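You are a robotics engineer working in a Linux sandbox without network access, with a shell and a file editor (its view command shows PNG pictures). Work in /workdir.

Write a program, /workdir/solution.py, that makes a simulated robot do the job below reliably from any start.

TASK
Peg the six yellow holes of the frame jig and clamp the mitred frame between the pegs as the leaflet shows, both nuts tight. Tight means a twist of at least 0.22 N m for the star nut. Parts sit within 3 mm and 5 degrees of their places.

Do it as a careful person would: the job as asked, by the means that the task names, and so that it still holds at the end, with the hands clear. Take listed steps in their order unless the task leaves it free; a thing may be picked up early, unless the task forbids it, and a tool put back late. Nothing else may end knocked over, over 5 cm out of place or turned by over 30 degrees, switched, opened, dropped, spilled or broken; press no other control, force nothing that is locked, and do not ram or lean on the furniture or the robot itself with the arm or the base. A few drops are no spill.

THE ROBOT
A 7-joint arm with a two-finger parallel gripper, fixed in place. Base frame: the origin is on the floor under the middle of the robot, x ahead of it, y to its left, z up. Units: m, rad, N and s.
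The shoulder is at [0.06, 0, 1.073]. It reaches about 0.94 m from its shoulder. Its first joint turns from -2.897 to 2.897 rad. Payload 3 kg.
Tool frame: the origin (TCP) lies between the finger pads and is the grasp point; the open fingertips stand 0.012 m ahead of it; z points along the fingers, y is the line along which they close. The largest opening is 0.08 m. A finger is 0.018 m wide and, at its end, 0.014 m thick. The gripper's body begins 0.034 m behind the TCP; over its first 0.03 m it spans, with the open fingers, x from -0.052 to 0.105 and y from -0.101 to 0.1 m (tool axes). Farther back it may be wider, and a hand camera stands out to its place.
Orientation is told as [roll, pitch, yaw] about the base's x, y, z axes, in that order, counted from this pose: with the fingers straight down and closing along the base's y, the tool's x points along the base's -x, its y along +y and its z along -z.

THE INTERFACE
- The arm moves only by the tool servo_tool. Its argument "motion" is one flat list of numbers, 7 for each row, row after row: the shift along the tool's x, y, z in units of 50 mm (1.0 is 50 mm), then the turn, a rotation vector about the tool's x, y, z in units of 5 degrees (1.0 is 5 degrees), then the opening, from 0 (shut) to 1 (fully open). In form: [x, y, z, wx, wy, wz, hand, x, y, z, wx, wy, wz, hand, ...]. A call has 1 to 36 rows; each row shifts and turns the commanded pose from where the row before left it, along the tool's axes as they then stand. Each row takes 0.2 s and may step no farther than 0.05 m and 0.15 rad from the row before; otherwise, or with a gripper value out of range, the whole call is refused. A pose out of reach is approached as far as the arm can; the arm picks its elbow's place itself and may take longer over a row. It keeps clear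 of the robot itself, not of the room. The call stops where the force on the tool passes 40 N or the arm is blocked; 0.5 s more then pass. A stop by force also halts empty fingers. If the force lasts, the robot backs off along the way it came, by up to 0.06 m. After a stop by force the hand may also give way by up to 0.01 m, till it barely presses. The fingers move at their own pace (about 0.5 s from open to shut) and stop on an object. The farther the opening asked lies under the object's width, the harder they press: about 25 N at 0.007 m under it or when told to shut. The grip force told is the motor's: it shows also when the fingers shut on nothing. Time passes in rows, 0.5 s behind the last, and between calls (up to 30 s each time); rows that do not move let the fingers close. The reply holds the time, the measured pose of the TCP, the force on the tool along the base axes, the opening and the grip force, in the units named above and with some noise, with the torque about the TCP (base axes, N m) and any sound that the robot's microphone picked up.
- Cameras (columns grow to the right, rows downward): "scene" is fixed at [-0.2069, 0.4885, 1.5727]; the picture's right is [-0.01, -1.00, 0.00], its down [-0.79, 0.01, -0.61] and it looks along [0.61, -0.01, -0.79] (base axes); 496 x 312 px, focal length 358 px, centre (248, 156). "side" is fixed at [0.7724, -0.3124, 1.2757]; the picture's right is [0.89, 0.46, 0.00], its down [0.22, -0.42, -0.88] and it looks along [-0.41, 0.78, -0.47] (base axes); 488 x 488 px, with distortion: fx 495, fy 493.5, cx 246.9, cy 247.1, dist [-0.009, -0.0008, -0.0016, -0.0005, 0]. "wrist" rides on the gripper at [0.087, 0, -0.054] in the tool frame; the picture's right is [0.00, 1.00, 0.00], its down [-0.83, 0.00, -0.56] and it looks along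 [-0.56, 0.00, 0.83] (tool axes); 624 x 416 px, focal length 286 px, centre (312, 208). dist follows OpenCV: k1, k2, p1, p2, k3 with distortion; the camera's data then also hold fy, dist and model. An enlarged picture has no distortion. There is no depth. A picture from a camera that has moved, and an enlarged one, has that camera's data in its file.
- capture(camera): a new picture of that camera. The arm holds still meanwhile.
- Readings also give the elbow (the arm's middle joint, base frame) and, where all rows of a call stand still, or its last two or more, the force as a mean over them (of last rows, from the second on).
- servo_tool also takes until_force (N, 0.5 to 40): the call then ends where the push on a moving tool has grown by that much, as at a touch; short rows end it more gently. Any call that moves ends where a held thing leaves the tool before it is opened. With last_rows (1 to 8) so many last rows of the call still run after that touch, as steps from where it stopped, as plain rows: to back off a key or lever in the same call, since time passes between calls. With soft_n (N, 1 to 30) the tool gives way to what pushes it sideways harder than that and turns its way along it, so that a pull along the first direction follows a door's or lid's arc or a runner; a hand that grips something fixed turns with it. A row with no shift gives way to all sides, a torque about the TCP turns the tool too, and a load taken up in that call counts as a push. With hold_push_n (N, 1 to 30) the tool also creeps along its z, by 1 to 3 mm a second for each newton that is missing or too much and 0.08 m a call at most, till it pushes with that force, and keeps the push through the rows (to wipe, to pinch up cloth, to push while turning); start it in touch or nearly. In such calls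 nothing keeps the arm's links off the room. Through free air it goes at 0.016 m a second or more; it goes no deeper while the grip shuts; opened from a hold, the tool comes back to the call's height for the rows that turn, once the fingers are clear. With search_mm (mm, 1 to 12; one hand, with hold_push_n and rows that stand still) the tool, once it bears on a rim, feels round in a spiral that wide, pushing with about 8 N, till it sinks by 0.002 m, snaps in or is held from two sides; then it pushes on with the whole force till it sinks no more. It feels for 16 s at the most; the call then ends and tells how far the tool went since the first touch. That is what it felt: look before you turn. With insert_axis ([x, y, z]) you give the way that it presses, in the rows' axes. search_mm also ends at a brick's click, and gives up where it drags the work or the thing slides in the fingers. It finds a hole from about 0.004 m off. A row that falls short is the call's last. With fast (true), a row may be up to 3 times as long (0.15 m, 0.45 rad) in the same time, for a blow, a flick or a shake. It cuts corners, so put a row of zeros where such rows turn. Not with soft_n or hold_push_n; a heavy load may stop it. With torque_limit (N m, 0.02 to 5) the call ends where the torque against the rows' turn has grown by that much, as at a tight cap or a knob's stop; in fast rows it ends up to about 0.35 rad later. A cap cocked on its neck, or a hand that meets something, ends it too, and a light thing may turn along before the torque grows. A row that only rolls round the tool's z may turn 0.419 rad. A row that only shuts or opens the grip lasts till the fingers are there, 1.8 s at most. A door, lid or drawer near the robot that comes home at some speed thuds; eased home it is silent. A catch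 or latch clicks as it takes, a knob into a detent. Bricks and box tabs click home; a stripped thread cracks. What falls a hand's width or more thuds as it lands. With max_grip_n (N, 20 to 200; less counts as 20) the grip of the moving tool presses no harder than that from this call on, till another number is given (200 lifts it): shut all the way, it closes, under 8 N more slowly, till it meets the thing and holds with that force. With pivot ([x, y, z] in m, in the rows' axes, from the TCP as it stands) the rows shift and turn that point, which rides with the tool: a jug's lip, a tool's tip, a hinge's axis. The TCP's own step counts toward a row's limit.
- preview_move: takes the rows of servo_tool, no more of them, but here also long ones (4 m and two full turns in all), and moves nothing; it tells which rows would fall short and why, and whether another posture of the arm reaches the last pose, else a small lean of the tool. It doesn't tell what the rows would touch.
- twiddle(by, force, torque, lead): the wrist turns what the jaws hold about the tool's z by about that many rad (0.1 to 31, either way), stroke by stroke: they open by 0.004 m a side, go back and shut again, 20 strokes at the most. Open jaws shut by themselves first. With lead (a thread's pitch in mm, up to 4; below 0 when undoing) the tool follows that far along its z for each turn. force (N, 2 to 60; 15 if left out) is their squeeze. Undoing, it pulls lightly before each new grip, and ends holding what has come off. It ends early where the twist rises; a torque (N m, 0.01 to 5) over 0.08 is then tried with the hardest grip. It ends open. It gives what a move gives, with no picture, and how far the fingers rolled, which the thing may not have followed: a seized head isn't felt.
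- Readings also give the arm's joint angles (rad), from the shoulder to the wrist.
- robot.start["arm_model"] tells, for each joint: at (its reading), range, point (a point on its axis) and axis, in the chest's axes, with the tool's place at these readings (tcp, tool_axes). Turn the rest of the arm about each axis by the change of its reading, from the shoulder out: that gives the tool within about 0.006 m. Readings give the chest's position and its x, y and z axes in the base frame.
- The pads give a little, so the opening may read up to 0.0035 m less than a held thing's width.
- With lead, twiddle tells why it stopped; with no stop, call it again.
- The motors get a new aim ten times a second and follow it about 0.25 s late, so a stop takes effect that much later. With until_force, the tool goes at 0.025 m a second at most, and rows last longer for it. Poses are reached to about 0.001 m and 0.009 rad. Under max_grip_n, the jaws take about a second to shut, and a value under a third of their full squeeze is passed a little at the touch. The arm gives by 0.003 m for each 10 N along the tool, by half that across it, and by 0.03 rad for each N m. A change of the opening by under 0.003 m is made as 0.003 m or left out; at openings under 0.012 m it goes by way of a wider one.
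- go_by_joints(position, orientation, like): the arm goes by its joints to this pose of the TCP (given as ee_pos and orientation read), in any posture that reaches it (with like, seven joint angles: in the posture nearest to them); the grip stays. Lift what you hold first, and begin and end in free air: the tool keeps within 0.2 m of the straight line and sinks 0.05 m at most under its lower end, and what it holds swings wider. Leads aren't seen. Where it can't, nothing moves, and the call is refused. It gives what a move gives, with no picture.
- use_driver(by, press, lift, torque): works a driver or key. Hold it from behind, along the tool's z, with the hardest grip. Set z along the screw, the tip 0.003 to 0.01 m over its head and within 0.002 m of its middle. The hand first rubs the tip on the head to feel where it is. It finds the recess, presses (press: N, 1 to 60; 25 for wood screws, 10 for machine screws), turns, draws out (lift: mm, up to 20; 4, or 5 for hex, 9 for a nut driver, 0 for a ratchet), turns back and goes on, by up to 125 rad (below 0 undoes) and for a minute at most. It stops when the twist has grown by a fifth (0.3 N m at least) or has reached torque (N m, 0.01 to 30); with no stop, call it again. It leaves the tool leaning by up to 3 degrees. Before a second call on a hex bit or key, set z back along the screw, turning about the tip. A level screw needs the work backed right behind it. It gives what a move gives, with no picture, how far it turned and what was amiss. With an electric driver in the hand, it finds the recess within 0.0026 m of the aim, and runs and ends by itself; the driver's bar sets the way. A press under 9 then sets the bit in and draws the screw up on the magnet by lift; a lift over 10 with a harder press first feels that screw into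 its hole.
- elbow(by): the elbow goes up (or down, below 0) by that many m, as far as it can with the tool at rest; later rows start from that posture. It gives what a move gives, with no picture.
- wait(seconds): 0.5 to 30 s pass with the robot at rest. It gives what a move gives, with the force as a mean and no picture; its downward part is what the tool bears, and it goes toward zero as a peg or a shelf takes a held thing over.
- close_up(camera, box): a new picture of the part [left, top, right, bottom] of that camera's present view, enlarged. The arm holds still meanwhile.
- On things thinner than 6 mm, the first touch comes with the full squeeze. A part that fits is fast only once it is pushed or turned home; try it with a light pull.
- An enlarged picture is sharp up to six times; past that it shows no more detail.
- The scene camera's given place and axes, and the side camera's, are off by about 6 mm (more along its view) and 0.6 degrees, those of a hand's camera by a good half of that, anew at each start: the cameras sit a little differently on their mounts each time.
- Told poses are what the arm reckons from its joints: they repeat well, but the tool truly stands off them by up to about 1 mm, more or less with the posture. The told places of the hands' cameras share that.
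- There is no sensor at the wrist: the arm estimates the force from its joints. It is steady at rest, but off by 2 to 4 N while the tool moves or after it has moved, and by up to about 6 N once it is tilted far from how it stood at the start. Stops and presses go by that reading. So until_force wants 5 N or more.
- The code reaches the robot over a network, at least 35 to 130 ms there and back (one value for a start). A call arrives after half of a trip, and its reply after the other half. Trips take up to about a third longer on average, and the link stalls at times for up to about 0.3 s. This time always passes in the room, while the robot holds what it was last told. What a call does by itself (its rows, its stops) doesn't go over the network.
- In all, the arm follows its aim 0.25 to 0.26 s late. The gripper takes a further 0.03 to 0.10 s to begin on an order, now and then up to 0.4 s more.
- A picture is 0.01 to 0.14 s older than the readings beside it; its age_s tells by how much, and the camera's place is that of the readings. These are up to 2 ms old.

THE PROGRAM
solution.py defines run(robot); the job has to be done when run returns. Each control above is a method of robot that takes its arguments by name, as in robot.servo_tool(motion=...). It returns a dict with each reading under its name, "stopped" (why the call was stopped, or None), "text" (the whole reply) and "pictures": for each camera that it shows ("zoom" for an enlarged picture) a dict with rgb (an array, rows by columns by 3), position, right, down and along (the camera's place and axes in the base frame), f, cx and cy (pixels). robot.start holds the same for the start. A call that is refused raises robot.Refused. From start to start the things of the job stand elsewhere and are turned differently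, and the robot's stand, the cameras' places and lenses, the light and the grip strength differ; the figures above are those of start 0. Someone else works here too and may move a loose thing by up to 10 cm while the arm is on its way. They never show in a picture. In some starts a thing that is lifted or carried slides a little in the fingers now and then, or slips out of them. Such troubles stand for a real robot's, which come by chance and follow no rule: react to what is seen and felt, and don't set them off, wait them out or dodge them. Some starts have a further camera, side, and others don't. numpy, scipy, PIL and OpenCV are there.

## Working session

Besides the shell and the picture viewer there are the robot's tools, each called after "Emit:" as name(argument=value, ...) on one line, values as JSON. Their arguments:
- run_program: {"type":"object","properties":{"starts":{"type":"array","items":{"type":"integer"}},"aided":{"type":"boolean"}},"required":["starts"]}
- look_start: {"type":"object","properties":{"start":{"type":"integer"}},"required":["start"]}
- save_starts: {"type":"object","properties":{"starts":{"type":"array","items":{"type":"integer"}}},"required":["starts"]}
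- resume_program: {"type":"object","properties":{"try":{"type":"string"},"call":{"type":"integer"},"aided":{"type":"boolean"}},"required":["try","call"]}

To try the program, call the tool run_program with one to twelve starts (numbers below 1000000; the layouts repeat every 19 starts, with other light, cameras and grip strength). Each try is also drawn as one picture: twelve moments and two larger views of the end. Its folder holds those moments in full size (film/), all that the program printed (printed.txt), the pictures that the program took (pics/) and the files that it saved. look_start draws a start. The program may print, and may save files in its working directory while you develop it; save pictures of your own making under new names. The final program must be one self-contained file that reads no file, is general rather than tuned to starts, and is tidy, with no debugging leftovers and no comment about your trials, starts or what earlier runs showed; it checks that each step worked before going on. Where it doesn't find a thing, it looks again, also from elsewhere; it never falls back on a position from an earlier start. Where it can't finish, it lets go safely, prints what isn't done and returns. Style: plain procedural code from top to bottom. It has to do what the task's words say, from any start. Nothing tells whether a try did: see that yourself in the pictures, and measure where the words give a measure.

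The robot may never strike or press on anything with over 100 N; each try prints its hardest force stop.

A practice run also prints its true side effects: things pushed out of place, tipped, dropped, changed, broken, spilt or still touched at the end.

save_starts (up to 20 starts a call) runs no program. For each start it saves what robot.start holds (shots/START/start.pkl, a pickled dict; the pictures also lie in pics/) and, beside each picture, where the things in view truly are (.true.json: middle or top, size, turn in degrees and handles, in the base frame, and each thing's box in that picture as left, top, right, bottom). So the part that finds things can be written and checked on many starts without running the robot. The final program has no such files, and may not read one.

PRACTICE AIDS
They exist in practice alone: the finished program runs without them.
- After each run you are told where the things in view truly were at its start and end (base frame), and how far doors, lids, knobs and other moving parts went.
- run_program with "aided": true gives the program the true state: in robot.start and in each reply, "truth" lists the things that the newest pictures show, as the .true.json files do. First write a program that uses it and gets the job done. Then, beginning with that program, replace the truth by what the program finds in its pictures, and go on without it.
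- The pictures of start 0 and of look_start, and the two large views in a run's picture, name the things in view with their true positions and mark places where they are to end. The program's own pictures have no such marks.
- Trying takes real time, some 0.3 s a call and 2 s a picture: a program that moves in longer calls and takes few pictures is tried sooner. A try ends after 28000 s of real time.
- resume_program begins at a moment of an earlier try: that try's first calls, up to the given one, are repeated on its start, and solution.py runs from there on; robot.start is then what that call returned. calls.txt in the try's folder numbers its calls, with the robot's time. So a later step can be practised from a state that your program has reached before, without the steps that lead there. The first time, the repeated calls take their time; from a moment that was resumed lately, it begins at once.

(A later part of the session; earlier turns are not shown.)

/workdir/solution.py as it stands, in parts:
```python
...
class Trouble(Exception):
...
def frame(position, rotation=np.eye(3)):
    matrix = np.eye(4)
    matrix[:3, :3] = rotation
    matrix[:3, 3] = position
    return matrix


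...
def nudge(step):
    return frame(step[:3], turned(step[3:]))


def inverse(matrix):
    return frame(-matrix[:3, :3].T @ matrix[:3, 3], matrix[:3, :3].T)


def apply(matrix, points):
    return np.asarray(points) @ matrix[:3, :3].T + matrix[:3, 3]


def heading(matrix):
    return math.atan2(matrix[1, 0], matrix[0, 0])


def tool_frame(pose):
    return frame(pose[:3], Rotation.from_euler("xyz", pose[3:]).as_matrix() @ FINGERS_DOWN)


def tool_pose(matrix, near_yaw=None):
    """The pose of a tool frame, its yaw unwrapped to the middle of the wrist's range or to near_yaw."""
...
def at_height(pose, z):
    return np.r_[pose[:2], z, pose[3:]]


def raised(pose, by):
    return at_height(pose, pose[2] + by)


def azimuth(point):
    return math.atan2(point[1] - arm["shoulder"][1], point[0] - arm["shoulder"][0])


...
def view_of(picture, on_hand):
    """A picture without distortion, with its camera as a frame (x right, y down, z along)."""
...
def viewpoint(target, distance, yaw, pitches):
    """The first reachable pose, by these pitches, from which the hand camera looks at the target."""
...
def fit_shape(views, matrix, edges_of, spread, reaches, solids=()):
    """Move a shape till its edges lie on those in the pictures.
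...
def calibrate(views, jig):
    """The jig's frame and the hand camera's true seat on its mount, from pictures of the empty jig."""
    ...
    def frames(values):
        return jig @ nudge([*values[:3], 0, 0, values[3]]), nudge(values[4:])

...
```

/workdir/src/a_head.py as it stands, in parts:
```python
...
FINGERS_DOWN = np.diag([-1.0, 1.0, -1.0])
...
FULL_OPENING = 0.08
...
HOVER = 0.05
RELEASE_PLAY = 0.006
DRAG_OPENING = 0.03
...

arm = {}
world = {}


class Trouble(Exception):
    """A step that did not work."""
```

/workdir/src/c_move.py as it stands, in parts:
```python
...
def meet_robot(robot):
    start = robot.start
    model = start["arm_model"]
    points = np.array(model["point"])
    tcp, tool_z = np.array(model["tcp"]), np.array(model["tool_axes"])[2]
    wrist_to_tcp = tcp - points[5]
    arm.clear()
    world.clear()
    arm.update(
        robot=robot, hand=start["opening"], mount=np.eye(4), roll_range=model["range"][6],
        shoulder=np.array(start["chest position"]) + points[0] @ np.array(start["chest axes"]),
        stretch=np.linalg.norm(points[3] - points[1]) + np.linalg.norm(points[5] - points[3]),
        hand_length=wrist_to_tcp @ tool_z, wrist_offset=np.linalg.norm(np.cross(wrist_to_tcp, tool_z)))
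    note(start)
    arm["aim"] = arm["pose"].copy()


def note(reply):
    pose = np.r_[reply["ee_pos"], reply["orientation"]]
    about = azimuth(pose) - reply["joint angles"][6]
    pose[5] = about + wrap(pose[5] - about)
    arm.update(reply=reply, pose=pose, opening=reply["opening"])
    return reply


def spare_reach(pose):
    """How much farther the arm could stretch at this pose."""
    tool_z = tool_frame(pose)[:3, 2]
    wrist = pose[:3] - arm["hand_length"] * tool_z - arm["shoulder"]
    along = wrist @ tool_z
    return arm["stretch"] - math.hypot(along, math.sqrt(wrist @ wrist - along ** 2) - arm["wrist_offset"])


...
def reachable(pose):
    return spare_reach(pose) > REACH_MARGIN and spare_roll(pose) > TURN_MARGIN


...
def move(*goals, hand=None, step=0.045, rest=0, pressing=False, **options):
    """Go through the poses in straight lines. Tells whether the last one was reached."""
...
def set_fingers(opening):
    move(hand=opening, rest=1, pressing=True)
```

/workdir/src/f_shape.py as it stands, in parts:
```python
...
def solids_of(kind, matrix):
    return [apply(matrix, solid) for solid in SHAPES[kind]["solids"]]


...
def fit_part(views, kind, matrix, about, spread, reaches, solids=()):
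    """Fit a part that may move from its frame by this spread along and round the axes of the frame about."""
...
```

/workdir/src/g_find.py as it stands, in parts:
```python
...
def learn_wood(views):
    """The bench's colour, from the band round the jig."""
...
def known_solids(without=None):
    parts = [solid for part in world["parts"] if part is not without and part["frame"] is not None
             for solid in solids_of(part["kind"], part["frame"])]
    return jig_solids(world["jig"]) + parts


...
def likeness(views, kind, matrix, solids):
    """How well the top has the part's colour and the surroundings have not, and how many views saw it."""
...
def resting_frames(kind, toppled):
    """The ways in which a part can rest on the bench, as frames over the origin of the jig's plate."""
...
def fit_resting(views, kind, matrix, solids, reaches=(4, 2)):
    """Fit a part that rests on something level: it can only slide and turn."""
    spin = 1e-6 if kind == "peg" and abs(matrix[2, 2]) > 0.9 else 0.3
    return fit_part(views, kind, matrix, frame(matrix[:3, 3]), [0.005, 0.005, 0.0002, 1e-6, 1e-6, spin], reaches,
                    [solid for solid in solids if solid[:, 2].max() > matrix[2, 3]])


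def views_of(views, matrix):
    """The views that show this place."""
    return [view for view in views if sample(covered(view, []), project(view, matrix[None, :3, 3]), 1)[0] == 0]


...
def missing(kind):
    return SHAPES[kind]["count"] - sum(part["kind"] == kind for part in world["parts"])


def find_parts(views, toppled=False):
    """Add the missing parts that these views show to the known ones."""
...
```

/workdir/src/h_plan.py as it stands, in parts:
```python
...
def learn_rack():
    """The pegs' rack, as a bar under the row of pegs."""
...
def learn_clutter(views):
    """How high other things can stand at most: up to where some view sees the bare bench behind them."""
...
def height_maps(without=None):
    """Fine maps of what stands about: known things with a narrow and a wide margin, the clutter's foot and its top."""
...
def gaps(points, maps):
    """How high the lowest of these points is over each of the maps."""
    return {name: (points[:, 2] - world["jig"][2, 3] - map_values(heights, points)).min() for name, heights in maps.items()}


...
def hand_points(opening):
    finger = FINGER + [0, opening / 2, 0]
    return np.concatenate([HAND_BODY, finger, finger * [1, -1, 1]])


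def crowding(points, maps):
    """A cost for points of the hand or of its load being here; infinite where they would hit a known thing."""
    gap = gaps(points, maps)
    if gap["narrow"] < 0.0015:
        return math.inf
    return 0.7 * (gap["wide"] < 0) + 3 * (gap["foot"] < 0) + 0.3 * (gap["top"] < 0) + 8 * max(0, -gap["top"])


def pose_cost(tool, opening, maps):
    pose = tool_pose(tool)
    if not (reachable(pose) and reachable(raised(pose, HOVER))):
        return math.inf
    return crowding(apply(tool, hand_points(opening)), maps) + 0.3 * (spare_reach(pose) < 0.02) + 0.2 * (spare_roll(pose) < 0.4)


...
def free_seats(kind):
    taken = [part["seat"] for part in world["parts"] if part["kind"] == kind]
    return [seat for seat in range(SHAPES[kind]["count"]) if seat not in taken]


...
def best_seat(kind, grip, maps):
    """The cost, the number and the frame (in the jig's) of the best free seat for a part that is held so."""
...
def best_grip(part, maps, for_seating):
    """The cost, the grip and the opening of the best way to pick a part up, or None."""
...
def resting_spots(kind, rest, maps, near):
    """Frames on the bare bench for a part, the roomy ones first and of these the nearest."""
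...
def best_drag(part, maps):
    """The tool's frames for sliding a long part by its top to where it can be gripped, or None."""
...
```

```bash
cd /workdir && python - <<'E'
import re
p='src/a_head.py';s=open(p).read()
s=s.replace('''arm = {}
world = {}
''','''# Forces, and the nuts' thread.
TOUCH = 8
NUT_TWIST = 0.4
THREAD_PITCH_MM = 1.25
THREAD_RUN = 0.0076

# The survey: places in the jig's frame, with the camera's distance, its turn and its greatest pitch.
SURVEY = [(0, 0, 0.30, 0, 0.35), (0.25, -0.06, 0.36, 0, 0.35), (0.25, 0.15, 0.34, 0, 0.05),
          (0, 0.15, 0.34, 0, 0.05), (-0.28, 0.15, 0.34, 0, 0.05), (-0.28, -0.06, 0.36, 0, 0.35),
          (-0.05, 0, 0.30, -1.3, 0.15), (0.05, 0, 0.30, 1.5, 0.15)]
PATIENCE = 14

arm = {}
world = {}
''')
open(p,'w').write(s)
p='src/c_move.py';s=open(p).read()
s=s.replace('robot=robot, hand=start["opening"], mount','robot=robot, hand=start["opening"], held=None, mount')
open(p,'w').write(s)
E
cat > src/i_look.py <<'E'


# ---------------------------------------------------------------- going about the bench

def forget(part):
    world["parts"] = [other for other in world["parts"] if other is not part]


def check_hold():
    part = arm["held"]
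    if part and arm["opening"] < SHAPES[part["kind"]]["width"] - 0.008:
        arm["held"] = None
        forget(part)
        raise Trouble(f"the {part['kind']} slipped out of the fingers")


def go(*goals, **options):
    """A move that must not meet anything."""
    arrived = move(*goals, **options)
    if not arrived:
        move(rest=1)
    check_hold()
    if not arrived and not move(goals[-1], step=0.005, until_force=TOUCH):
        check_hold()
        raise Trouble("the arm did not get through")


def way_cost(way, points, maps):
    cost = 0
    for start, goal in zip(way, way[1:]):
        count = math.ceil(max(np.linalg.norm((goal - start)[:3]) / 0.015, np.linalg.norm((goal - start)[3:]) / 0.12))
        for pose in np.linspace(start, goal, count + 1)[:-1]:
            gap = gaps(apply(tool_frame(pose), points), maps)
            cost += 60 * max(0, 0.014 - gap["wide"]) + 6 * max(0, 0.005 - gap["top"]) + (spare_reach(pose) < 0.004)
    return cost


def travel(goal, hand=None):
    """Go to a pose over what stands on the bench: as low as is safe, and drawn back from the leaflet if need be."""
    start, maps, part = arm["aim"], height_maps(), arm["held"]
    points = hand_points(max(arm["opening"], hand or 0))
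    if part:
        points = np.r_[points, apply(inverse(part["grip"]), SHAPES[part["kind"]]["points"] - [0, 0, 0.006])]
    best = math.inf, None
    for height, pull in itertools.product((0, 0.06, 0.075, 0.09, 0.105, 0.13, 0.17, 0.23), (0, 0.06, 0.14)):
        ends = [at_height(pose, max(pose[2], world["jig"][2, 3] + height)) for pose in (start, goal)]
        back = np.r_[-pull * world["jig"][:3, 1], 0, 0, 0]
        way = [ends[0], ends[0] + back, ends[1] + back, ends[1]] if pull else ends
        cost = 2 * (height + pull)
        if cost < best[0]:
            best = min(best, (cost + way_cost(way, points, maps), way), key=lambda option: option[0])
    way = [*best[1], goal]
    legs = [pose for before, pose in zip([start, *way], way) if np.abs(pose - before).max() > 1e-4]
    for pose in legs[:-1]:
        go(pose)
    go(goal, hand=hand, rest=1)


# ---------------------------------------------------------------- looking about

def first_sight():
    """A rough frame of the jig: from the first pictures, or else from views round the robot."""
    views = [view_of(picture, camera == "wrist") for camera, picture in arm["robot"].start["pictures"].items()]
    start = arm["aim"].copy()
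    for swing in (0, 0.45, 0.9, 0.2, -0.45, -0.9, None):
        jig, rings = max(map(jig_from_rings, views), key=lambda sight: sight[1])
        if rings >= 4:
            return jig
        if swing is not None:
            bearing = azimuth(start) + swing
            place = arm["shoulder"][:2] + 0.45 * np.array([math.cos(bearing), math.sin(bearing)])
            go(np.r_[place, start[2], 0, 0, bearing], rest=1)
            views = [capture(), capture("scene")]
    raise Trouble("the jig is nowhere to be seen")


def survey_views(jig, aside, carry):
    """Pictures of the jig and of the bench round it; aside turns each view by that angle."""
    views = []
    for x, y, distance, turn, pitch in SURVEY:
        pose = viewpoint(apply(jig, [x, y, -0.03]), distance, heading(jig) + math.pi / 2 + turn + aside,
                         np.arange(pitch, -0.4, -0.1))
        if pose is not None:
            carry(pose, hand=FULL_OPENING)
            views.append(capture())
    return views


def survey():
    """Find the jig, the true seat of the hand camera, the parts, and what else stands about."""
    def straight(pose, hand):
        go(pose, hand=hand, rest=1)

    jig = first_sight()
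    views = survey_views(jig, 0, straight)
    jig, arm["mount"] = calibrate(views, jig)
    for view in views:
        view["camera"] = view["told"] @ arm["mount"]
    world.update(jig=jig, parts=[])
    learn_wood(views)
    find_parts(views)
    if any(map(missing, SHAPES)):
        views = survey_views(jig, 0.3, straight)
        review(views)
    learn_rack()
    learn_clutter(views)


def confirm(part, views):
    """Bring the frame of a resting part up to date. Tells whether the views show it there."""
    solids = known_solids(part)
    matrix, support, _ = fit_resting(views, part["kind"], part["frame"], solids, (8, 4, 2))
    score, _ = likeness(views, part["kind"], matrix, solids)
    if score > 0.55 and support > 0.4:
        part["frame"] = matrix
        return True
    return False


def review(views):
    """Forget the loose parts that are not where they were, and find the missing ones."""
    for part in world["parts"]:
        near = views_of(views, part["frame"]) if part["seat"] is None else []
        if near and likeness(near, part["kind"], part["frame"], known_solids(part))[1] > 0.6 and not confirm(part, near):
            forget(part)
    find_parts(views)


def views_round(point, distance, count):
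    """Pictures of a place from up to this many sides."""
    maps, options, views = height_maps(), [], []
    for turn in (0, 0.9, -0.9, 1.6, -1.6):
        pose = viewpoint(point, distance, azimuth(point) + turn, np.arange(0.35, -0.4, -0.1))
        if pose is not None:
            options.append((crowding(apply(tool_frame(raised(pose, -0.02)), hand_points(FULL_OPENING)), maps) + 0.1 * abs(turn), pose))
    for cost, pose in sorted(options, key=lambda option: option[0])[:count]:
        if cost < 2:
            travel(pose, FULL_OPENING)
            views.append(capture())
    return views


def look_again(point):
    """Look over the bench near a point, and over all of it if a part is then missing."""
    review(views_round(np.r_[point[:2], world["jig"][2, 3] - 0.03], 0.3, 3))
    for aside in (0, -0.3):
        if any(map(missing, SHAPES)):
            review(survey_views(world["jig"], aside, travel))


def look_at_hold(part):
    """See how the part sits in the fingers. Gives the jig's frame as the same picture shows it."""
    view, kind = capture(), part["kind"]
    expected = view["tool"] @ inverse(part["grip"])
    spread = [0.004, 0.0004, 0.002, 0.004, 0.06, 0.004]
    best = None
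    starts = sorted(itertools.product((0, -0.006, 0.006, -0.012, 0.012), (0, 0.006), (0, -0.12, 0.12, -0.25, 0.25)),
                    key=lambda start: np.linalg.norm(np.array(start) / [0.006, 0.006, 0.12]))
    for x, z, pitch in starts:
        about = view["tool"] @ nudge([x, 0, z, 0, pitch, 0])
        matrix, support, _ = fit_part([view], kind, about @ inverse(part["grip"]), about, spread, (8, 4, 2))
        score = support - 4 * displacement(kind, matrix, expected)
        if best is None or score > best[0]:
            best = score, matrix, support
        if best[2] > 0.85:
            break
    part["grip"] = inverse(best[1]) @ view["tool"]
    return jig_in(view, solids_of(kind, best[1]))


def jig_in(view, solids):
    """The jig's frame as one picture shows it; it differs a little with the arm's posture."""
    spread = [0.001] * 3 + [0.002] * 3
    jig, support, samples = fit_shape([view], world["jig"], jig_edges, spread, (5, 3, 2), known_solids()[2:] + solids)
    return jig if support * samples > 25 else world["jig"]


def displacement(kind, one, other):
    """How far the farthest point of a part lies from itself in two frames."""
    points = SHAPES[kind]["points"]
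    return np.linalg.norm(apply(one, points) - apply(other, points), axis=1).max()
E
cat > src/j_act.py <<'E'


# ---------------------------------------------------------------- handling a part

def feel_down(*goals):
    """Move slowly through the poses, and stop at a touch. Tells whether the last one was reached."""
    arrived = move(*goals, step=0.005, until_force=TOUCH, pressing=True)
    check_hold()
    return arrived


def rise():
    go(raised(arm["aim"], HOVER), step=0.025, rest=1)


def approach(part, offset, opening):
    """Come over a loose part and look at it closely. Gives the pose of the tool at this offset from it."""
    travel(raised(tool_pose(part["frame"] @ offset), HOVER), opening)
    if not confirm(part, [capture()]):
        raise Trouble(f"the {part['kind']} is not where it was")
    pose = tool_pose(part["frame"] @ offset, arm["aim"][5])
    go(raised(pose, HOVER - 0.01))
    return pose


def pick(part, grip, opening):
    kind = part["kind"]
    pose = approach(part, grip, opening)
    if not feel_down(pose):
        rise()
        raise Trouble(f"the fingers came down on something at the {kind}")
    set_fingers(0)
    if abs(arm["opening"] - SHAPES[kind]["width"]) > 0.004:
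        set_fingers(opening)
        rise()
        raise Trouble(f"the fingers did not close on the {kind}")
    part.update(grip=inverse(part["frame"]) @ tool_frame(arm["aim"]), home=part["frame"], frame=None, seat=None)
    arm["held"] = part
    rise()


def let_go(part, matrix):
    set_fingers(SHAPES[part["kind"]]["width"] + RELEASE_PLAY)
    part["frame"], arm["held"] = matrix, None
    rise()


def carrying_pose(part, matrix, step=(0, 0, 0, 0, 0, 0)):
    """The pose that brings the held part to a frame, or to this step from it."""
    return tool_pose(matrix @ nudge(step) @ part["grip"], arm["aim"][5])


def put_down(part, matrix):
    travel(raised(tool_pose(matrix @ part["grip"]), HOVER))
    look_at_hold(part)
    pose = carrying_pose(part, matrix)
    go(raised(pose, HOVER - 0.01))
    if not feel_down(raised(pose, -0.001)) and arm["pose"][2] > pose[2] + 0.004:
        rise()
        raise Trouble(f"something is in the way where the {part['kind']} was to be put down")
    let_go(part, matrix)


def spot_for(part, grip, maps, near):
    """A place on the bench where a part that is held so can be put down and then be gripped well, or None."""
    kind, best = part["kind"], (6, None)
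    spots = [matrix for matrix in resting_spots(kind, resting_frames(kind, False)[0], maps, near)
             if pose_cost(matrix @ grip, SHAPES[kind]["width"] + RELEASE_PLAY, maps) < 1]
    for matrix in spots[:40]:
        plan = best_grip(dict(kind=kind, frame=matrix), maps, True)
        if plan and plan[0] < best[0]:
            best = plan[0], matrix
        if best[0] < 1.3:
            break
    return best[1]


def drag(part, tools):
    """Slide a part along the bench under the fingertips."""
    pose = approach(part, inverse(part["frame"]) @ tools[0], DRAG_OPENING)
    if feel_down(raised(pose, -0.006)):
        rise()
        raise Trouble(f"the fingers did not meet the {part['kind']}")
    start = raised(arm["pose"], -0.002)
    move(start, *[start + np.r_[(tool - tools[0])[:3, 3], 0, 0, 0] for tool in tools[1:]], step=0.01, pressing=True)
    part["frame"] = frame(np.r_[(arm["pose"] - start)[:2], 0]) @ part["frame"]
    rise()
    look_again(part["frame"][:3, 3])


def bring_out(part):
    """Move a part that cannot be gripped well for seating to where it can. Tells whether there was a way."""
    maps = height_maps(part)
    plan = best_grip(part, maps, False)
    if plan is None or plan[0] > 3:
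        tools = best_drag(part, maps) if part["kind"] not in ("peg", "nut") else None
        if tools:
            drag(part, tools)
            return True
    spot = plan and spot_for(part, plan[1], maps, part["frame"][:3, 3])
    if spot is None:
        return False
    pick(part, *plan[1:])
    put_down(part, spot)
    return True


# ---------------------------------------------------------------- seating a part

def lower_long_tube(part, target):
    """Come down a little inside the two pegs, then push the tube against them."""
    go(carrying_pose(part, target, [0, 0.001, 0.04, 0, 0, 0]))
    if feel_down(carrying_pose(part, target, [0, 0.001, 0.0005, 0, 0, 0])):
        move(carrying_pose(part, target, [0, -0.0012, 0, 0, 0, 0]), pressing=True)


def lower_short_tube(part, target):
    """Dip one end in beside its mitre, push it against that mitre, and let the other end follow."""
    side = math.copysign(1, part["grip"][0, 3])
    if not reachable(carrying_pose(part, target, [0, 0, 0.02, 0, 0.09 * side, 0])):
        side = -side
    poses = [carrying_pose(part, target, [along * side, -0.0008, height, 0, tilt * side, 0]) for along, height, tilt in
             ((-0.0012, 0.043, 0.09), (-0.0012, 0.02, 0.09), (0.0024, 0.02, 0.09), (0.002, 0.012, 0.05), (0.0003, -0.0005, 0))]
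    go(poses[0])
    if feel_down(poses[1]):
        move(poses[2], rest=1, pressing=True)
        feel_down(*poses[3:])


def lower_onto(part, target):
    """Bring a peg down into its hole, or a bridge or a nut over its stud, feeling for it if need be."""
    pose = carrying_pose(part, target)
    depth = pose[2] + THREAD_RUN * (part["kind"] == "nut")
    go(raised(pose, HOVER - 0.015))
    feel_down(at_height(pose, depth - 0.001))
    if arm["pose"][2] > depth + 0.003:
        down = tool_frame(arm["pose"])[:3, :3].T @ [0, 0, -1]
        note(arm["robot"].servo_tool(motion=[0] * 21, hold_push_n=TOUCH, search_mm=4, insert_axis=down.tolist()))
        arm["aim"] = arm["pose"].copy()
        check_hold()
        feel_down(np.r_[arm["pose"][:2], depth - 0.001, pose[3:]])
    return arm["pose"][2] < depth + 0.003


def tighten(part, target):
    """Run a nut down its stud till it is tight."""
    bottom = carrying_pose(part, target)[2]
    part["frame"], arm["held"] = target, None
    for _ in range(6):
        reply = note(arm["robot"].twiddle(by=31, lead=THREAD_PITCH_MM, torque=NUT_TWIST))
        if reply["stopped"]:
            break
    arm.update(aim=arm["pose"].copy(), hand=arm["opening"])
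    part["tight"] = "torque" in (reply["stopped"] or "") and arm["pose"][2] < bottom + 0.003
    rise()
    if not part["tight"]:
        raise Trouble("a nut did not come tight")


def seat(part):
    """Carry the held part to its seat, put it in, and look that it is there."""
    kind = part["kind"]
    maps = height_maps()
    cost, number, place = best_seat(kind, part["grip"], maps)
    for _ in range(4):
        if pose_cost(world["jig"] @ place @ part["grip"], SHAPES[kind]["width"] + RELEASE_PLAY, maps) == math.inf:
            raise Trouble(f"the {kind} sits badly in the fingers")
        travel(raised(tool_pose(world["jig"] @ place @ part["grip"]), HOVER))
        before = part["grip"]
        target = look_at_hold(part) @ place
        if displacement(kind, inverse(before), inverse(part["grip"])) > 0.004:
            continue
        if kind.endswith("tube"):
            (lower_long_tube if kind == "long tube" else lower_short_tube)(part, target)
            target = look_at_hold(part) @ place
            seated = displacement(kind, tool_frame(arm["pose"]) @ inverse(part["grip"]), target) < 0.003
        else:
            seated = lower_onto(part, target)
        if seated:
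            break
        rise()
    else:
        raise Trouble(f"the {kind} would not go into its place")
    part["seat"] = number
    if kind == "nut":
        tighten(part, target)
    else:
        let_go(part, target)
    check_seat(part)


def check_seat(part):
    view = capture()
    solids = known_solids(part)[2:]
    matrix, support, _ = fit_resting([view], part["kind"], part["frame"], solids, (6, 3, 2))
    return matrix, support


# ---------------------------------------------------------------- the job

def fit_next(kind):
    """Seat the handiest loose part of this kind, or bring an awkward one out."""
    loose = [part for part in world["parts"] if part["kind"] == kind and part["seat"] is None]
    if not loose:
        raise Trouble(f"a {kind} is missing")
    plans = [(best_grip(part, height_maps(part), True), part) for part in loose]
    plan, part = min(plans, key=lambda entry: entry[0][0] if entry[0] else math.inf)
    if (plan is None or plan[0] > 4) and any(map(bring_out, loose)):
        return
    if plan is None:
        raise Trouble(f"there is no way to grip a {kind}")
    pick(part, *plan[1:])
    seat(part)


def empty_hand():
    part = arm["held"]
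    if part:
        spot = None if part["kind"] == "peg" else spot_for(part, part["grip"], height_maps(), arm["pose"])
        put_down(part, part["home"] if spot is None else spot)


def assemble():
    troubles, troubled = 0, False
    for kind in SHAPES:
        while free_seats(kind):
            try:
                if troubled:
                    empty_hand()
                    look_again(arm["pose"])
                    troubled = False
                fit_next(kind)
            except Trouble as trouble:
                troubles, troubled = troubles + 1, True
                if troubles > PATIENCE:
                    raise
                print(f"Trying again: {trouble}.")


def run(robot):
    meet_robot(robot)
    try:
        survey()
        assemble()
        print("The frame is clamped in the jig and both nuts are tight.")
    except Trouble as trouble:
        print(f"Not done: {trouble}.")
    move(raised(arm["aim"], 0.1), hand=FULL_OPENING)
E
cat > dev/hook.py <<'E'


# ================= development hook (not part of the final program)
import pickle, time, sys, copy, traceback, os
DEV = dict(n=0, pic=0, t0=time.time())
DEV.update(%OPTIONS%)
np.set_printoptions(suppress=True, linewidth=250)
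def _log(*a):
    with open('log.txt', 'a') as f: print(f"[{DEV['n']} t{arm.get('reply', {}).get('t', 0):.0f}]", *a, file=f)
def _dump(name, obj):
    with open(name, 'ab') as f: pickle.dump(obj, f)
def _v6(m): return np.r_[m[:3, 3] * 1000, np.degrees(Rotation.from_matrix(m[:3, :3]).as_rotvec())].round(1)
class _Robot:
    def __init__(s, robot): s.robot, s.start, s.Refused = robot, robot.start, robot.Refused
    def __getattr__(s, name):
        def call(**kw):
            r = getattr(s.robot, name)(**kw); DEV['n'] += 1
            if r.get('truth') is not None and name == 'capture': DEV['truth'] = r['truth']
            if name != 'capture':
                extra = {k: v for k, v in r.items() if k not in ('t', 'ee_pos', 'orientation', 'contact_force', 'ft_torque', 'opening', 'grip_force', 'joint angles', 'elbow', 'chest position', 'chest axes', 'text', 'pictures', 'truth', 'mean force') and v is not None}
                odd = [l for l in r['text'].split('\n') if l.split(':')[0] not in r and not l.startswith('stopped')]
                _log('   ', name[:5], len(kw.get('motion', [])) // 7, {k: v for k, v in kw.items() if k != 'motion'} or '', r['ee_pos'], r['orientation'], 'F', r['contact_force'], 'T', r['ft_torque'], 'o', r['opening'], extra or '', odd or '')
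            return r
        return call
def _state():
    return dict(arm={k: v for k, v in arm.items() if k not in ('robot', 'reply')}, world=dict(world))
_capture = capture
def capture(camera='wrist'):
    v = _capture(camera); DEV['pic'] += 1
    s = _state(); s['world'] = {k: x for k, x in s['world'].items() if k not in ('bench', 'clutter', 'leaflets')}
    _dump('views.pkl', dict(n=DEV['n'], tag=[f.name for f in traceback.extract_stack()[-6:-1]], view=dict(v, rgb=cv2.imencode('.png', v['rgb'])[1]), truth=DEV.get('truth'), **s))
    return v
def _wrap(name, before=None, after=None):
    f = globals()[name]
    def g(*a, **k):
        c = before(*a, **k) if before else None
        t = time.process_time(); r = f(*a, **k)
        if after: after(r, c, time.process_time() - t, *a, **k)
        return r
    globals()[name] = g
def _rel(m): return _v6(inverse(world['jig']) @ m)
def _g(G): return _v6(G @ frame([0, 0, 0], FINGERS_DOWN))
def _snap(kind):
    _dump('states.pkl', dict(n=DEV['n'], **_state())); _log('NEXT', kind, f"real {time.time() - DEV['t0']:.0f}")
    if kind == DEV.get('stop'): raise SystemExit
_wrap('fit_next', _snap)
_wrap('pick', lambda p, g, o: _log('PICK', p['kind'], _rel(p['frame']), 'grip', _g(g), o))
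_wrap('put_down', lambda p, m: _log('PUT', p['kind'], _rel(m)))
_wrap('drag', lambda p, t: _log('DRAG', p['kind'], _rel(p['frame']), _rel(t[0]), _rel(t[-1])))
_wrap('look_again', lambda p: _log('LOOK AGAIN'))
_wrap('review', None, lambda r, c, t, *a: _log('REVIEW missing', [k for k in SHAPES if missing(k)], f'{t:.1f}s'))
_wrap('survey', None, lambda r, c, t: _log('SURVEY', _v6(world['jig']), 'mount', _v6(arm['mount']), 'missing', [k for k in SHAPES if missing(k)], f'{t:.1f}s'))
_wrap('fit_part', None, lambda r, c, t, *a, **k: DEV.setdefault('fits', []).append(round(r[1], 2)))
_wrap('likeness', None, lambda r, c, t, *a: DEV.update(like=np.round(r, 2)))
_wrap('confirm', lambda p, v: p['frame'], lambda r, c, t, p, v: len(v) == 1 and _log('CONFIRM', p['kind'], r, _v6(inverse(c) @ p['frame']), DEV['fits'][-1], DEV['like']))
def _hold0(p): DEV['fits'] = []; return p['grip']
_wrap('look_at_hold', _hold0, lambda r, c, t, p: _log('HOLD', p['kind'], _v6(c @ inverse(p['grip'])), 'fits', len(DEV['fits']), DEV['fits'][0], max(DEV['fits']), 'jig', _rel(r), 'part', _v6(inverse(r) @ tool_frame(arm['pose']) @ inverse(p['grip'])), f'{t:.1f}s'))
_wrap('check_seat', lambda p: p['frame'], lambda r, c, t, p: _log('CHECK', p['kind'], p['seat'], r if not isinstance(r, tuple) else (_v6(inverse(c) @ r[0]).tolist(), round(r[1], 2))))
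_init = Trouble.__init__
def _trouble(s, *a): _init(s, *a); _log('TROUBLE', *a)
Trouble.__init__ = _trouble
_run = run
def run(robot):
    robot = _Robot(robot)
    if DEV.get('resume'):
        folder, n = DEV['resume']
        with open(f'/workdir/runs/{folder}/states.pkl', 'rb') as f:
            while (s := pickle.load(f))['n'] != n: pass
        def resumed(robot):
            arm.update(s['arm'], robot=robot); world.update(s['world']); note(robot.start); DEV['n'] = n
        globals().update(meet_robot=resumed, survey=lambda: None)
    try: _run(robot)
    except SystemExit: pass
    except Exception: _log(traceback.format_exc()); print(traceback.format_exc()[-600:])
    _dump('states.pkl', dict(n=DEV['n'], **_state())); _log('END', f"real {time.time() - DEV['t0']:.0f}")
E
cat > build.sh <<'E'
#!/bin/bash
# build.sh [options-dict]  -> solution.py with the dev hook; build.sh final -> without
cd /workdir
cat src/[a-y]_*.py > solution.py
if [ "$1" != final ]; then python - "${1:-dict()}" >> solution.py <<'P'
import sys;print(open('dev/hook.py').read().replace('%OPTIONS%',sys.argv[1]))
P
fi
python -m pyflakes solution.py 2>/dev/null | grep -v "imported but unused" | head; python -c "import ast;ast.parse(open('solution.py').read())"; wc -l solution.py
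E
chmod +x build.sh; ./build.sh; python --version; python -c "
exec(open('solution.py').read()); print('ok')"; rm -f log.txt
```

```text
1484 solution.py
Python 3.13.15
ok
```

Emit:
run_program(starts=[0], aided=true)

```text
start 0: the program ran to its end; ended at 752 s after 301 calls; force stops 0; side effects: none; picture: runs/010_start0/film.png
truly, at the start (base frame, m): locating peg middle [0.226, 0.488, 0.772], turned -45.0 degrees; locating peg middle [0.26, 0.522, 0.772], turned -45.0 degrees; locating peg middle [0.294, 0.556, 0.772], turned -45.0 degrees; locating peg middle [0.328, 0.59, 0.772], turned -45.0 degrees; locating peg middle [0.362, 0.624, 0.772], turned -45.0 degrees; locating peg middle [0.396, 0.658, 0.772], turned -45.0 degrees; long mitred tube middle [0.461, 0.684, 0.75], turned 133.0 degrees; long mitred tube middle [0.321, 0.763, 0.75], turned 36.0 degrees; short mitred tube middle [0.259, 0.613, 0.75], turned 46.0 degrees; short mitred tube middle [0.165, 0.628, 0.75], turned 51.0 degrees; clamp bridge middle [0.504, 0.244, 0.748], turned -119.0 degrees; clamp bridge middle [0.577, 0.161, 0.748], turned -21.0 degrees; star nut middle [0.633, 0.364, 0.751], turned -34.0 degrees; star nut middle [0.695, 0.306, 0.751], turned -74.0 degrees
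truly, at the end (base frame, m): locating peg middle [0.375, 0.431, 0.788], turned -45.0 degrees; locating peg middle [0.516, 0.361, 0.788], turned -45.0 degrees; locating peg middle [0.41, 0.538, 0.788], turned -57.0 degrees; locating peg middle [0.552, 0.467, 0.788], turned -45.0 degrees; locating peg middle [0.445, 0.361, 0.788], turned -45.0 degrees; locating peg middle [0.481, 0.538, 0.788], turned -45.0 degrees; long mitred tube middle [0.501, 0.486, 0.79], turned 135.0 degrees; long mitred tube middle [0.427, 0.411, 0.79], turned -45.0 degrees; short mitred tube middle [0.518, 0.395, 0.79], turned 45.0 degrees; short mitred tube middle [0.409, 0.502, 0.79], turned -135.0 degrees; clamp bridge middle [0.435, 0.477, 0.808], turned -45.0 degrees; clamp bridge middle [0.491, 0.421, 0.808], turned -45.0 degrees; star nut middle [0.491, 0.421, 0.827], turned -89.0 degrees; star nut middle [0.435, 0.477, 0.827], turned -93.0 degrees; leaflet middle [0.672, 0.722, 0.873], turned -49.0 degrees; pointed upright middle [0.659, 0.15, 0.752], turned -45.0 degrees
truly, parts that move: left fixture clamp lever turns from 0 (shut) to 98 (open) degrees: 98 at the start, 98 to 98 on the way, 98 at the end
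Trying again: the short tube sits badly in the fingers.
The frame is clamped in the jig and both nuts are tight.
```

```bash
cd /workdir && grep -v "     " runs/010_start0/log.txt | cut -c1-220; ls -la runs/010_start0 | head -20
```

```text
[16 t21] SURVEY [463.1 449.1 780.1   0.    0.  -45. ] mount [ 0.4  2.3  2.  -0.2  0.2  0.2] missing [] 7.4s
[16 t21] NEXT peg real 33
[18 t32] CONFIRM peg True [ 0.2 -0.   0.3 -0.  -0.   0. ] 0.63 [0.98 0.76]
[24 t39] HOLD peg [ 1.3 -1.2  0.2  0.8  0.8 -0. ] fits 1 0.88 0.88 jig [ 0.1 -0.1 -0.1  0.1 -0.1 -0.1] part [-49.3  73.9  58.2   0.9   0.8   0.1] 0.1s
[31 t48] CHECK peg 0 ([0.1, 0.1, 0.4, -0.0, -0.0, 0.0], 0.74)
[31 t48] NEXT peg real 64
[33 t51] CONFIRM peg True [ 0.7 -0.3  0.2 -0.  -0.  -0. ] 0.65 [0.99 0.75]
[41 t60] HOLD peg [ 0.3 -0.5 -0.2  1.   1.1  0. ] fits 1 0.88 0.88 jig [-0.1 -0.  -0.4 -0.   0.2 -0. ] part [50.6 74.5 59.1  1.   0.8  0. ] 0.1s
[46 t67] CHECK peg 1 ([0.2, 0.5, 0.4, -0.0, -0.0, -0.0], 0.74)
[46 t67] NEXT peg real 88
[50 t71] CONFIRM peg True [ 0.4 -0.   0.2 -0.   0.  -0. ] 0.66 [0.99 0.75]
[56 t78] HOLD peg [ 1.1 -1.2 -0.3  1.2  1.1 -0. ] fits 1 1.0 1.0 jig [-0.1 -0.  -0.8  0.1  0.  -0.1] part [-98.9  23.5  57.8   0.9   1.    0. ] 0.1s
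[61 t84] CHECK peg 2 ([0.0, 0.4, 0.5, -0.0, -0.0, -0.0], 0.68)
[61 t84] NEXT peg real 111
[63 t86] CONFIRM peg True [ 0.1 -0.2  0.2  0.   0.   0. ] 0.61 [0.97 0.76]
[69 t94] HOLD peg [ 0.3 -0.6  0.4  0.8  0.8  0. ] fits 1 0.93 0.93 jig [-0.   0.   0.1  0.1  0.2  0.1] part [100.7 -26.2  59.    0.9   0.6  -0.3] 0.1s
[74 t100] CHECK peg 3 ([0.4, -0.0, 0.4, -0.0, -0.0, -0.0], 0.72)
[74 t100] NEXT peg real 133
[76 t103] CONFIRM peg True [ 0.2  0.1  0.3  0.  -0.  -0. ] 0.76 [0.95 0.75]
[82 t110] HOLD peg [ 0.4 -0.6  0.1  0.7  0.9  0. ] fits 1 0.94 0.94 jig [ 0.2 -0.1 -0.2 -0.   0.   0. ] part [-49.9 -75.7  58.2   0.9   0.8  -0. ] 0.1s
[87 t116] CHECK peg 4 ([0.3, 0.3, 0.4, -0.0, -0.0, -0.0], 0.74)
[87 t116] NEXT peg real 153
[89 t118] CONFIRM peg True [ 0.5 -0.   0.2 -0.   0.  -0. ] 0.74 [0.99 0.75]
[97 t128] HOLD peg [ 0.8 -0.3  0.6  1.   0.8  0. ] fits 1 0.92 0.92 jig [ 0.5  0.1 -0.  -0.   0.1 -0. ] part [ 50.5 -74.6  58.7   0.8   0.9   0.4] 0.1s
[104 t154] CHECK peg 5 ([-0.0, 0.1, 0.4, -0.0, -0.0, -0.0], 0.75)
[104 t154] NEXT long tube real 209
[104 t154] PICK long tube [-167.6  164.8  -30.5    0.    -0.   178.1] grip [ 0.   0.   7.   0.  -6.9  0. ] 0.036000000000000004
[108 t159] CONFIRM long tube True [ 0.3  0.6 -0.8 -0.   0.   0.3] 0.56 [0.69 1.  ]
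[116 t168] HOLD long tube [-0.5 -0.3 -0.9  0.   0.3 -0.2] fits 50 0.77 0.77 jig [ 0.3  0.1 -0.2 -0.1  0.1  0.1] part [  0.4  51.7  58.4  -0.6  -0.3 179.8] 0.5s
[120 t173] HOLD long tube [-0.2  0.   0.2 -0.1 -0.  -0. ] fits 50 0.73 0.73 jig [ 0.2  0.2  0.1 -0.2  0.2 -0.1] part [  -0.2   52.9    8.8    0.1    0.4 -179.9] 0.6s
[123 t176] CHECK long tube 1 ([-0.3, -0.9, 0.0, -0.0, -0.0, -0.8], 0.54)
[123 t176] NEXT long tube real 243
[123 t176] PICK long tube [-322.1  121.1  -29.9    0.    -0.    81.3] grip [  0.    0.    7.  -10.8   0.  179.7] 0.036000000000000004
[126 t180] CONFIRM long tube True [ 0.6  0.2 -0.5  0.  -0.  -0.1] 0.77 [0.99 1.  ]
[134 t192] HOLD long tube [-0.3  0.7 -5.3 -0.   0.3  0.2] fits 2 0.83 1.0 jig [ 0.3 -0.  -0.5  0.   0.1 -0. ] part [ -0.7 -50.8  54.9   0.3   0.2   0.2] 0.1s
[138 t194] HOLD long tube [-0.2  0.1  0.  -0.  -0.2  0.1] fits 1 0.98 0.98 jig [ 0.3 -0.3 -0.1  0.   0.  -0.1] part [ -0.  -51.8  59.9  -0.1  -0.3   0.3] 0.1s
[142 t198] HOLD long tube [ 0.2 -0.1 -0.1  0.3 -0.6  0.1] fits 1 0.97 0.97 jig [ 0.4 -0.3 -0.4  0.   0.1  0.1] part [ -0.  -51.8  10.3   0.5  -0.6  -0. ] 0.0s
[145 t202] CHECK long tube 0 ([-1.2, -0.8, 0.2, -0.0, 0.0, 1.2], 0.54)
[145 t202] NEXT short tube real 281
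[145 t202] PICK short tube [-259.9  -28.2  -30.3   -0.    -0.    91.5] grip [20.   0.   9.   0.   6.9  0. ] 0.036000000000000004
[147 t206] CONFIRM short tube True [ 1.8 -0.4 -0.4 -0.  -0.  -1.3] 0.54 [0.97 1.  ]
[155 t216] HOLD short tube [-0.7 -0.1 -3.4 -0.4 -2.7  0.4] fits 1 0.93 0.93 jig [-0.2 -0.4 -0.7  0.  -0.   0. ] part [77.4 -0.4 57.4  1.8 -2.5 90.2] 0.1s
[159 t219] HOLD short tube [-0.5 -0.2  0.5 -0.2 -0.   0.1] fits 1 0.93 0.93 jig [ 0.3 -0.4 -0.3  0.1  0.   0. ] part [76.6  0.6 60.8 -0.2 -0.2 90.4] 0.0s
[164 t224] HOLD short tube [-0.2  0.3  0.1  0.  -0.7  0.2] fits 1 0.89 0.89 jig [ 0.  -0.4 -0.1 -0.  -0.1  0.1] part [76.9 -0.2  9.6  0.5 -0.3 90.1] 0.1s
[167 t226] CHECK short tube 0 ([-0.1, 0.0, -0.2, 0.0, 0.0, -0.5], 0.73)
[167 t226] NEXT short tube real 319
[171 t235] CONFIRM short tube True [-0.3 -0.2 -0.4 -0.   0.   0.3] 0.73 [1.   0.95]
[179 t249] HOLD short tube [-3.7  0.2 -1.4 -0.1  0.8 -0.4] fits 50 0.71 0.71 jig [ 0.2 -0.3 -0.2 -0.   0.1 -0.1] part [-77.4   4.7  59.    0.6   0.7 -90.5] 0.5s
[183 t252] HOLD short tube [-0.1 -0.  -0.3  0.   0.1 -0.2] fits 50 0.74 0.75 jig [ 0.2 -0.4 -0.3 -0.1  0.1 -0.1] part [-77.4   0.4  60.4   0.2   0.2 -90. ] 0.5s
[188 t258] HOLD short tube [ -0.6  -0.4  -2.9   0.2 -12.4   0.2] fits 32 0.32 0.87 jig [ 0.6 -0.2  0.   0.  -0.  -0.1] part [-78.4  -0.9  19.1  -8.4  -8.7 -89.8] 0.3s
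[193 t262] HOLD short tube [-0.3  0.2  0.1  0.2  0.  -0.1] fits 1 0.96 0.96 jig [ 0.4 -0.1 -0.5 -0.1  0.1 -0.1] part [-77.3  -0.2  59.9  -0.1  -0.4 -89.9] 0.0s
[198 t267] HOLD short tube [ -0.4   0.3  -4.7   0.9 -12.   -0.4] fits 40 0.26 0.91 jig [ 0.2 -0.2  0.4  0.1 -0.   0.1] part [-77.5  -0.8  21.1  -7.1  -8.4 -90.3] 0.4s
[199 t269] TROUBLE the short tube sits badly in the fingers
[203 t278] HOLD short tube [ 0.9 -0.6  1.4 -0.1  1.5 -0. ] fits 1 0.9 0.9 jig [0. 0. 0. 0. 0. 0.] part [-336.2  -83.3   21.4   -1.5    1.2   95.8] 0.0s
[207 t284] LOOK AGAIN
[214 t296] REVIEW missing [] 0.1s
[214 t296] NEXT short tube real 422
[216 t298] CONFIRM short tube True [-0.1 -0.2 -0.1 -0.  -0.   0.1] 0.65 [0.9 1. ]
[224 t312] HOLD short tube [ 0.9 -0.3 -3.1 -0.4 -4.2  0.1] fits 2 0.85 0.87 jig [-0.2  0.3 -0.3  0.   0.   0. ] part [-77.   -1.1  57.   -3.8  -3.2 -90. ] 0.0s
[228 t314] HOLD short tube [ 0.1 -0.1  0.3 -0.2  0.3  0.1] fits 1 0.86 0.86 jig [-0.1 -0.1 -0.4  0.  -0.  -0. ] part [-77.    0.   60.2  -0.1   0.4 -89.8] 0.0s
[233 t320] HOLD short tube [-0.1  0.7  0.1  0.1 -0.8  0.2] fits 1 0.87 0.87 jig [ 0.5  0.5 -0.5 -0.   0.   0.2] part [-78.   -0.9  10.5  -0.7  -0.7 -89.8] 0.0s
[236 t322] CHECK short tube 1 ([0.0, 0.3, -0.1, 0.0, -0.0, 1.1], 0.46)
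[236 t322] NEXT bridge real 457
[240 t328] CONFIRM bridge True [ 0.1  0.1 -0.2 -0.   0.   0.1] 0.99 [0.69 1.  ]
[248 t338] HOLD bridge [-0.5 -0.4  0.1  0.   0.3 -0.1] fits 1 0.96 0.96 jig [ 0.1  0.2 -0.1 -0.1  0.  -0.1] part [-40.   -0.8  78.8  -0.2   0.2  90.1] 0.0s
[253 t344] CHECK bridge 0 ([0.2, -0.3, -0.5, -0.0, 0.0, 0.1], 1.0)
[253 t344] NEXT bridge real 483
[253 t344] PICK bridge [ 284.5 -122.8  -32.2   -0.    -0.   114.2] grip [0. 0. 7. 0. 0. 0.] 0.038
[257 t351] CONFIRM bridge True [ 0.2 -0.4 -0.6 -0.   0.   0. ] 0.99 [1. 1.]
[264 t360] HOLD bridge [-0.8 -0.4 -0.   0.1 -0.2 -0.1] fits 1 1.0 1.0 jig [ 0.1 -0.2 -0.6  0.1  0.   0. ] part [39.8 -0.  78.2  0.3 -0.2 90.3] 0.0s
[269 t366] CHECK bridge 1 ([0.0, -0.1, -0.1, 0.0, 0.0, 0.3], 1.0)
[269 t366] NEXT nut real 510
[269 t366] PICK nut [265.1  63.4 -29.1   0.   -0.   -1.9] grip [  0.   0.   5.   0.   0. 120.] 0.047
[271 t368] CONFIRM nut True [ 0.1 -0.3  0.1 -0.  -0.   2.2] 0.93 [0.99 1.  ]
[278 t378] HOLD nut [-0.4  1.4 -1.   0.1  0.2 -0. ] fits 1 0.96 0.96 jig [ 0.3 -0.5  0.  -0.1  0.1 -0.1] part [-41.2   0.3  95.6  -0.1   0.1  30.1] 0.0s
[285 t576] CHECK nut 0 ([0.4, 0.4, 0.1, -0.0, -0.0, 11.8], 0.92)
[285 t576] NEXT nut real 758
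[285 t576] PICK nut [180.7  60.  -29.    0.   -0.   41.3] grip [  0.   0.   5.   0.   0. 180.] 0.047
[287 t578] CONFIRM nut True [ 0.6 -0.4  0.1 -0.   0.  -1.9] 0.79 [0.99 1.  ]
[293 t586] HOLD nut [-0.9 -0.3 -1.1  0.   0.5  0. ] fits 1 0.96 0.96 jig [ 0.5  0.1 -0.1  0.   0.  -0. ] part [38.7 -0.7 97.3 -0.   0.8 30.2] 0.0s
[300 t750] CHECK nut 1 ([-0.3, 0.1, 0.2, -0.0, 0.0, 15.5], 0.91)
[301 t752] END real 945
total 62516
drwxr-xr-x  4 agent agent     4096 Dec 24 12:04 .
drwxr-xr-x 20 agent agent     4096 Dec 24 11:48 ..
-rw-r--r--  1 agent agent     6516 Jan  1  1970 calls.txt
drwxr-xr-x  2 agent agent     4096 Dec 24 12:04 film
-rw-r--r--  1 agent agent  1783160 Jan  1  1970 film.png
-rw-r--r--  1 agent agent    56940 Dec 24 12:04 log.txt
drwxr-xr-x  2 agent agent     4096 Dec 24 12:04 pics
-rw-r--r--  1 agent agent      113 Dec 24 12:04 printed.txt
-rw-r--r--  1 agent agent    68494 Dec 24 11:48 solution.py
-rw-r--r--  1 agent agent 42033013 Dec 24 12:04 states.pkl
-rw-r--r--  1 agent agent 20028326 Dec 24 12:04 views.pkl
```

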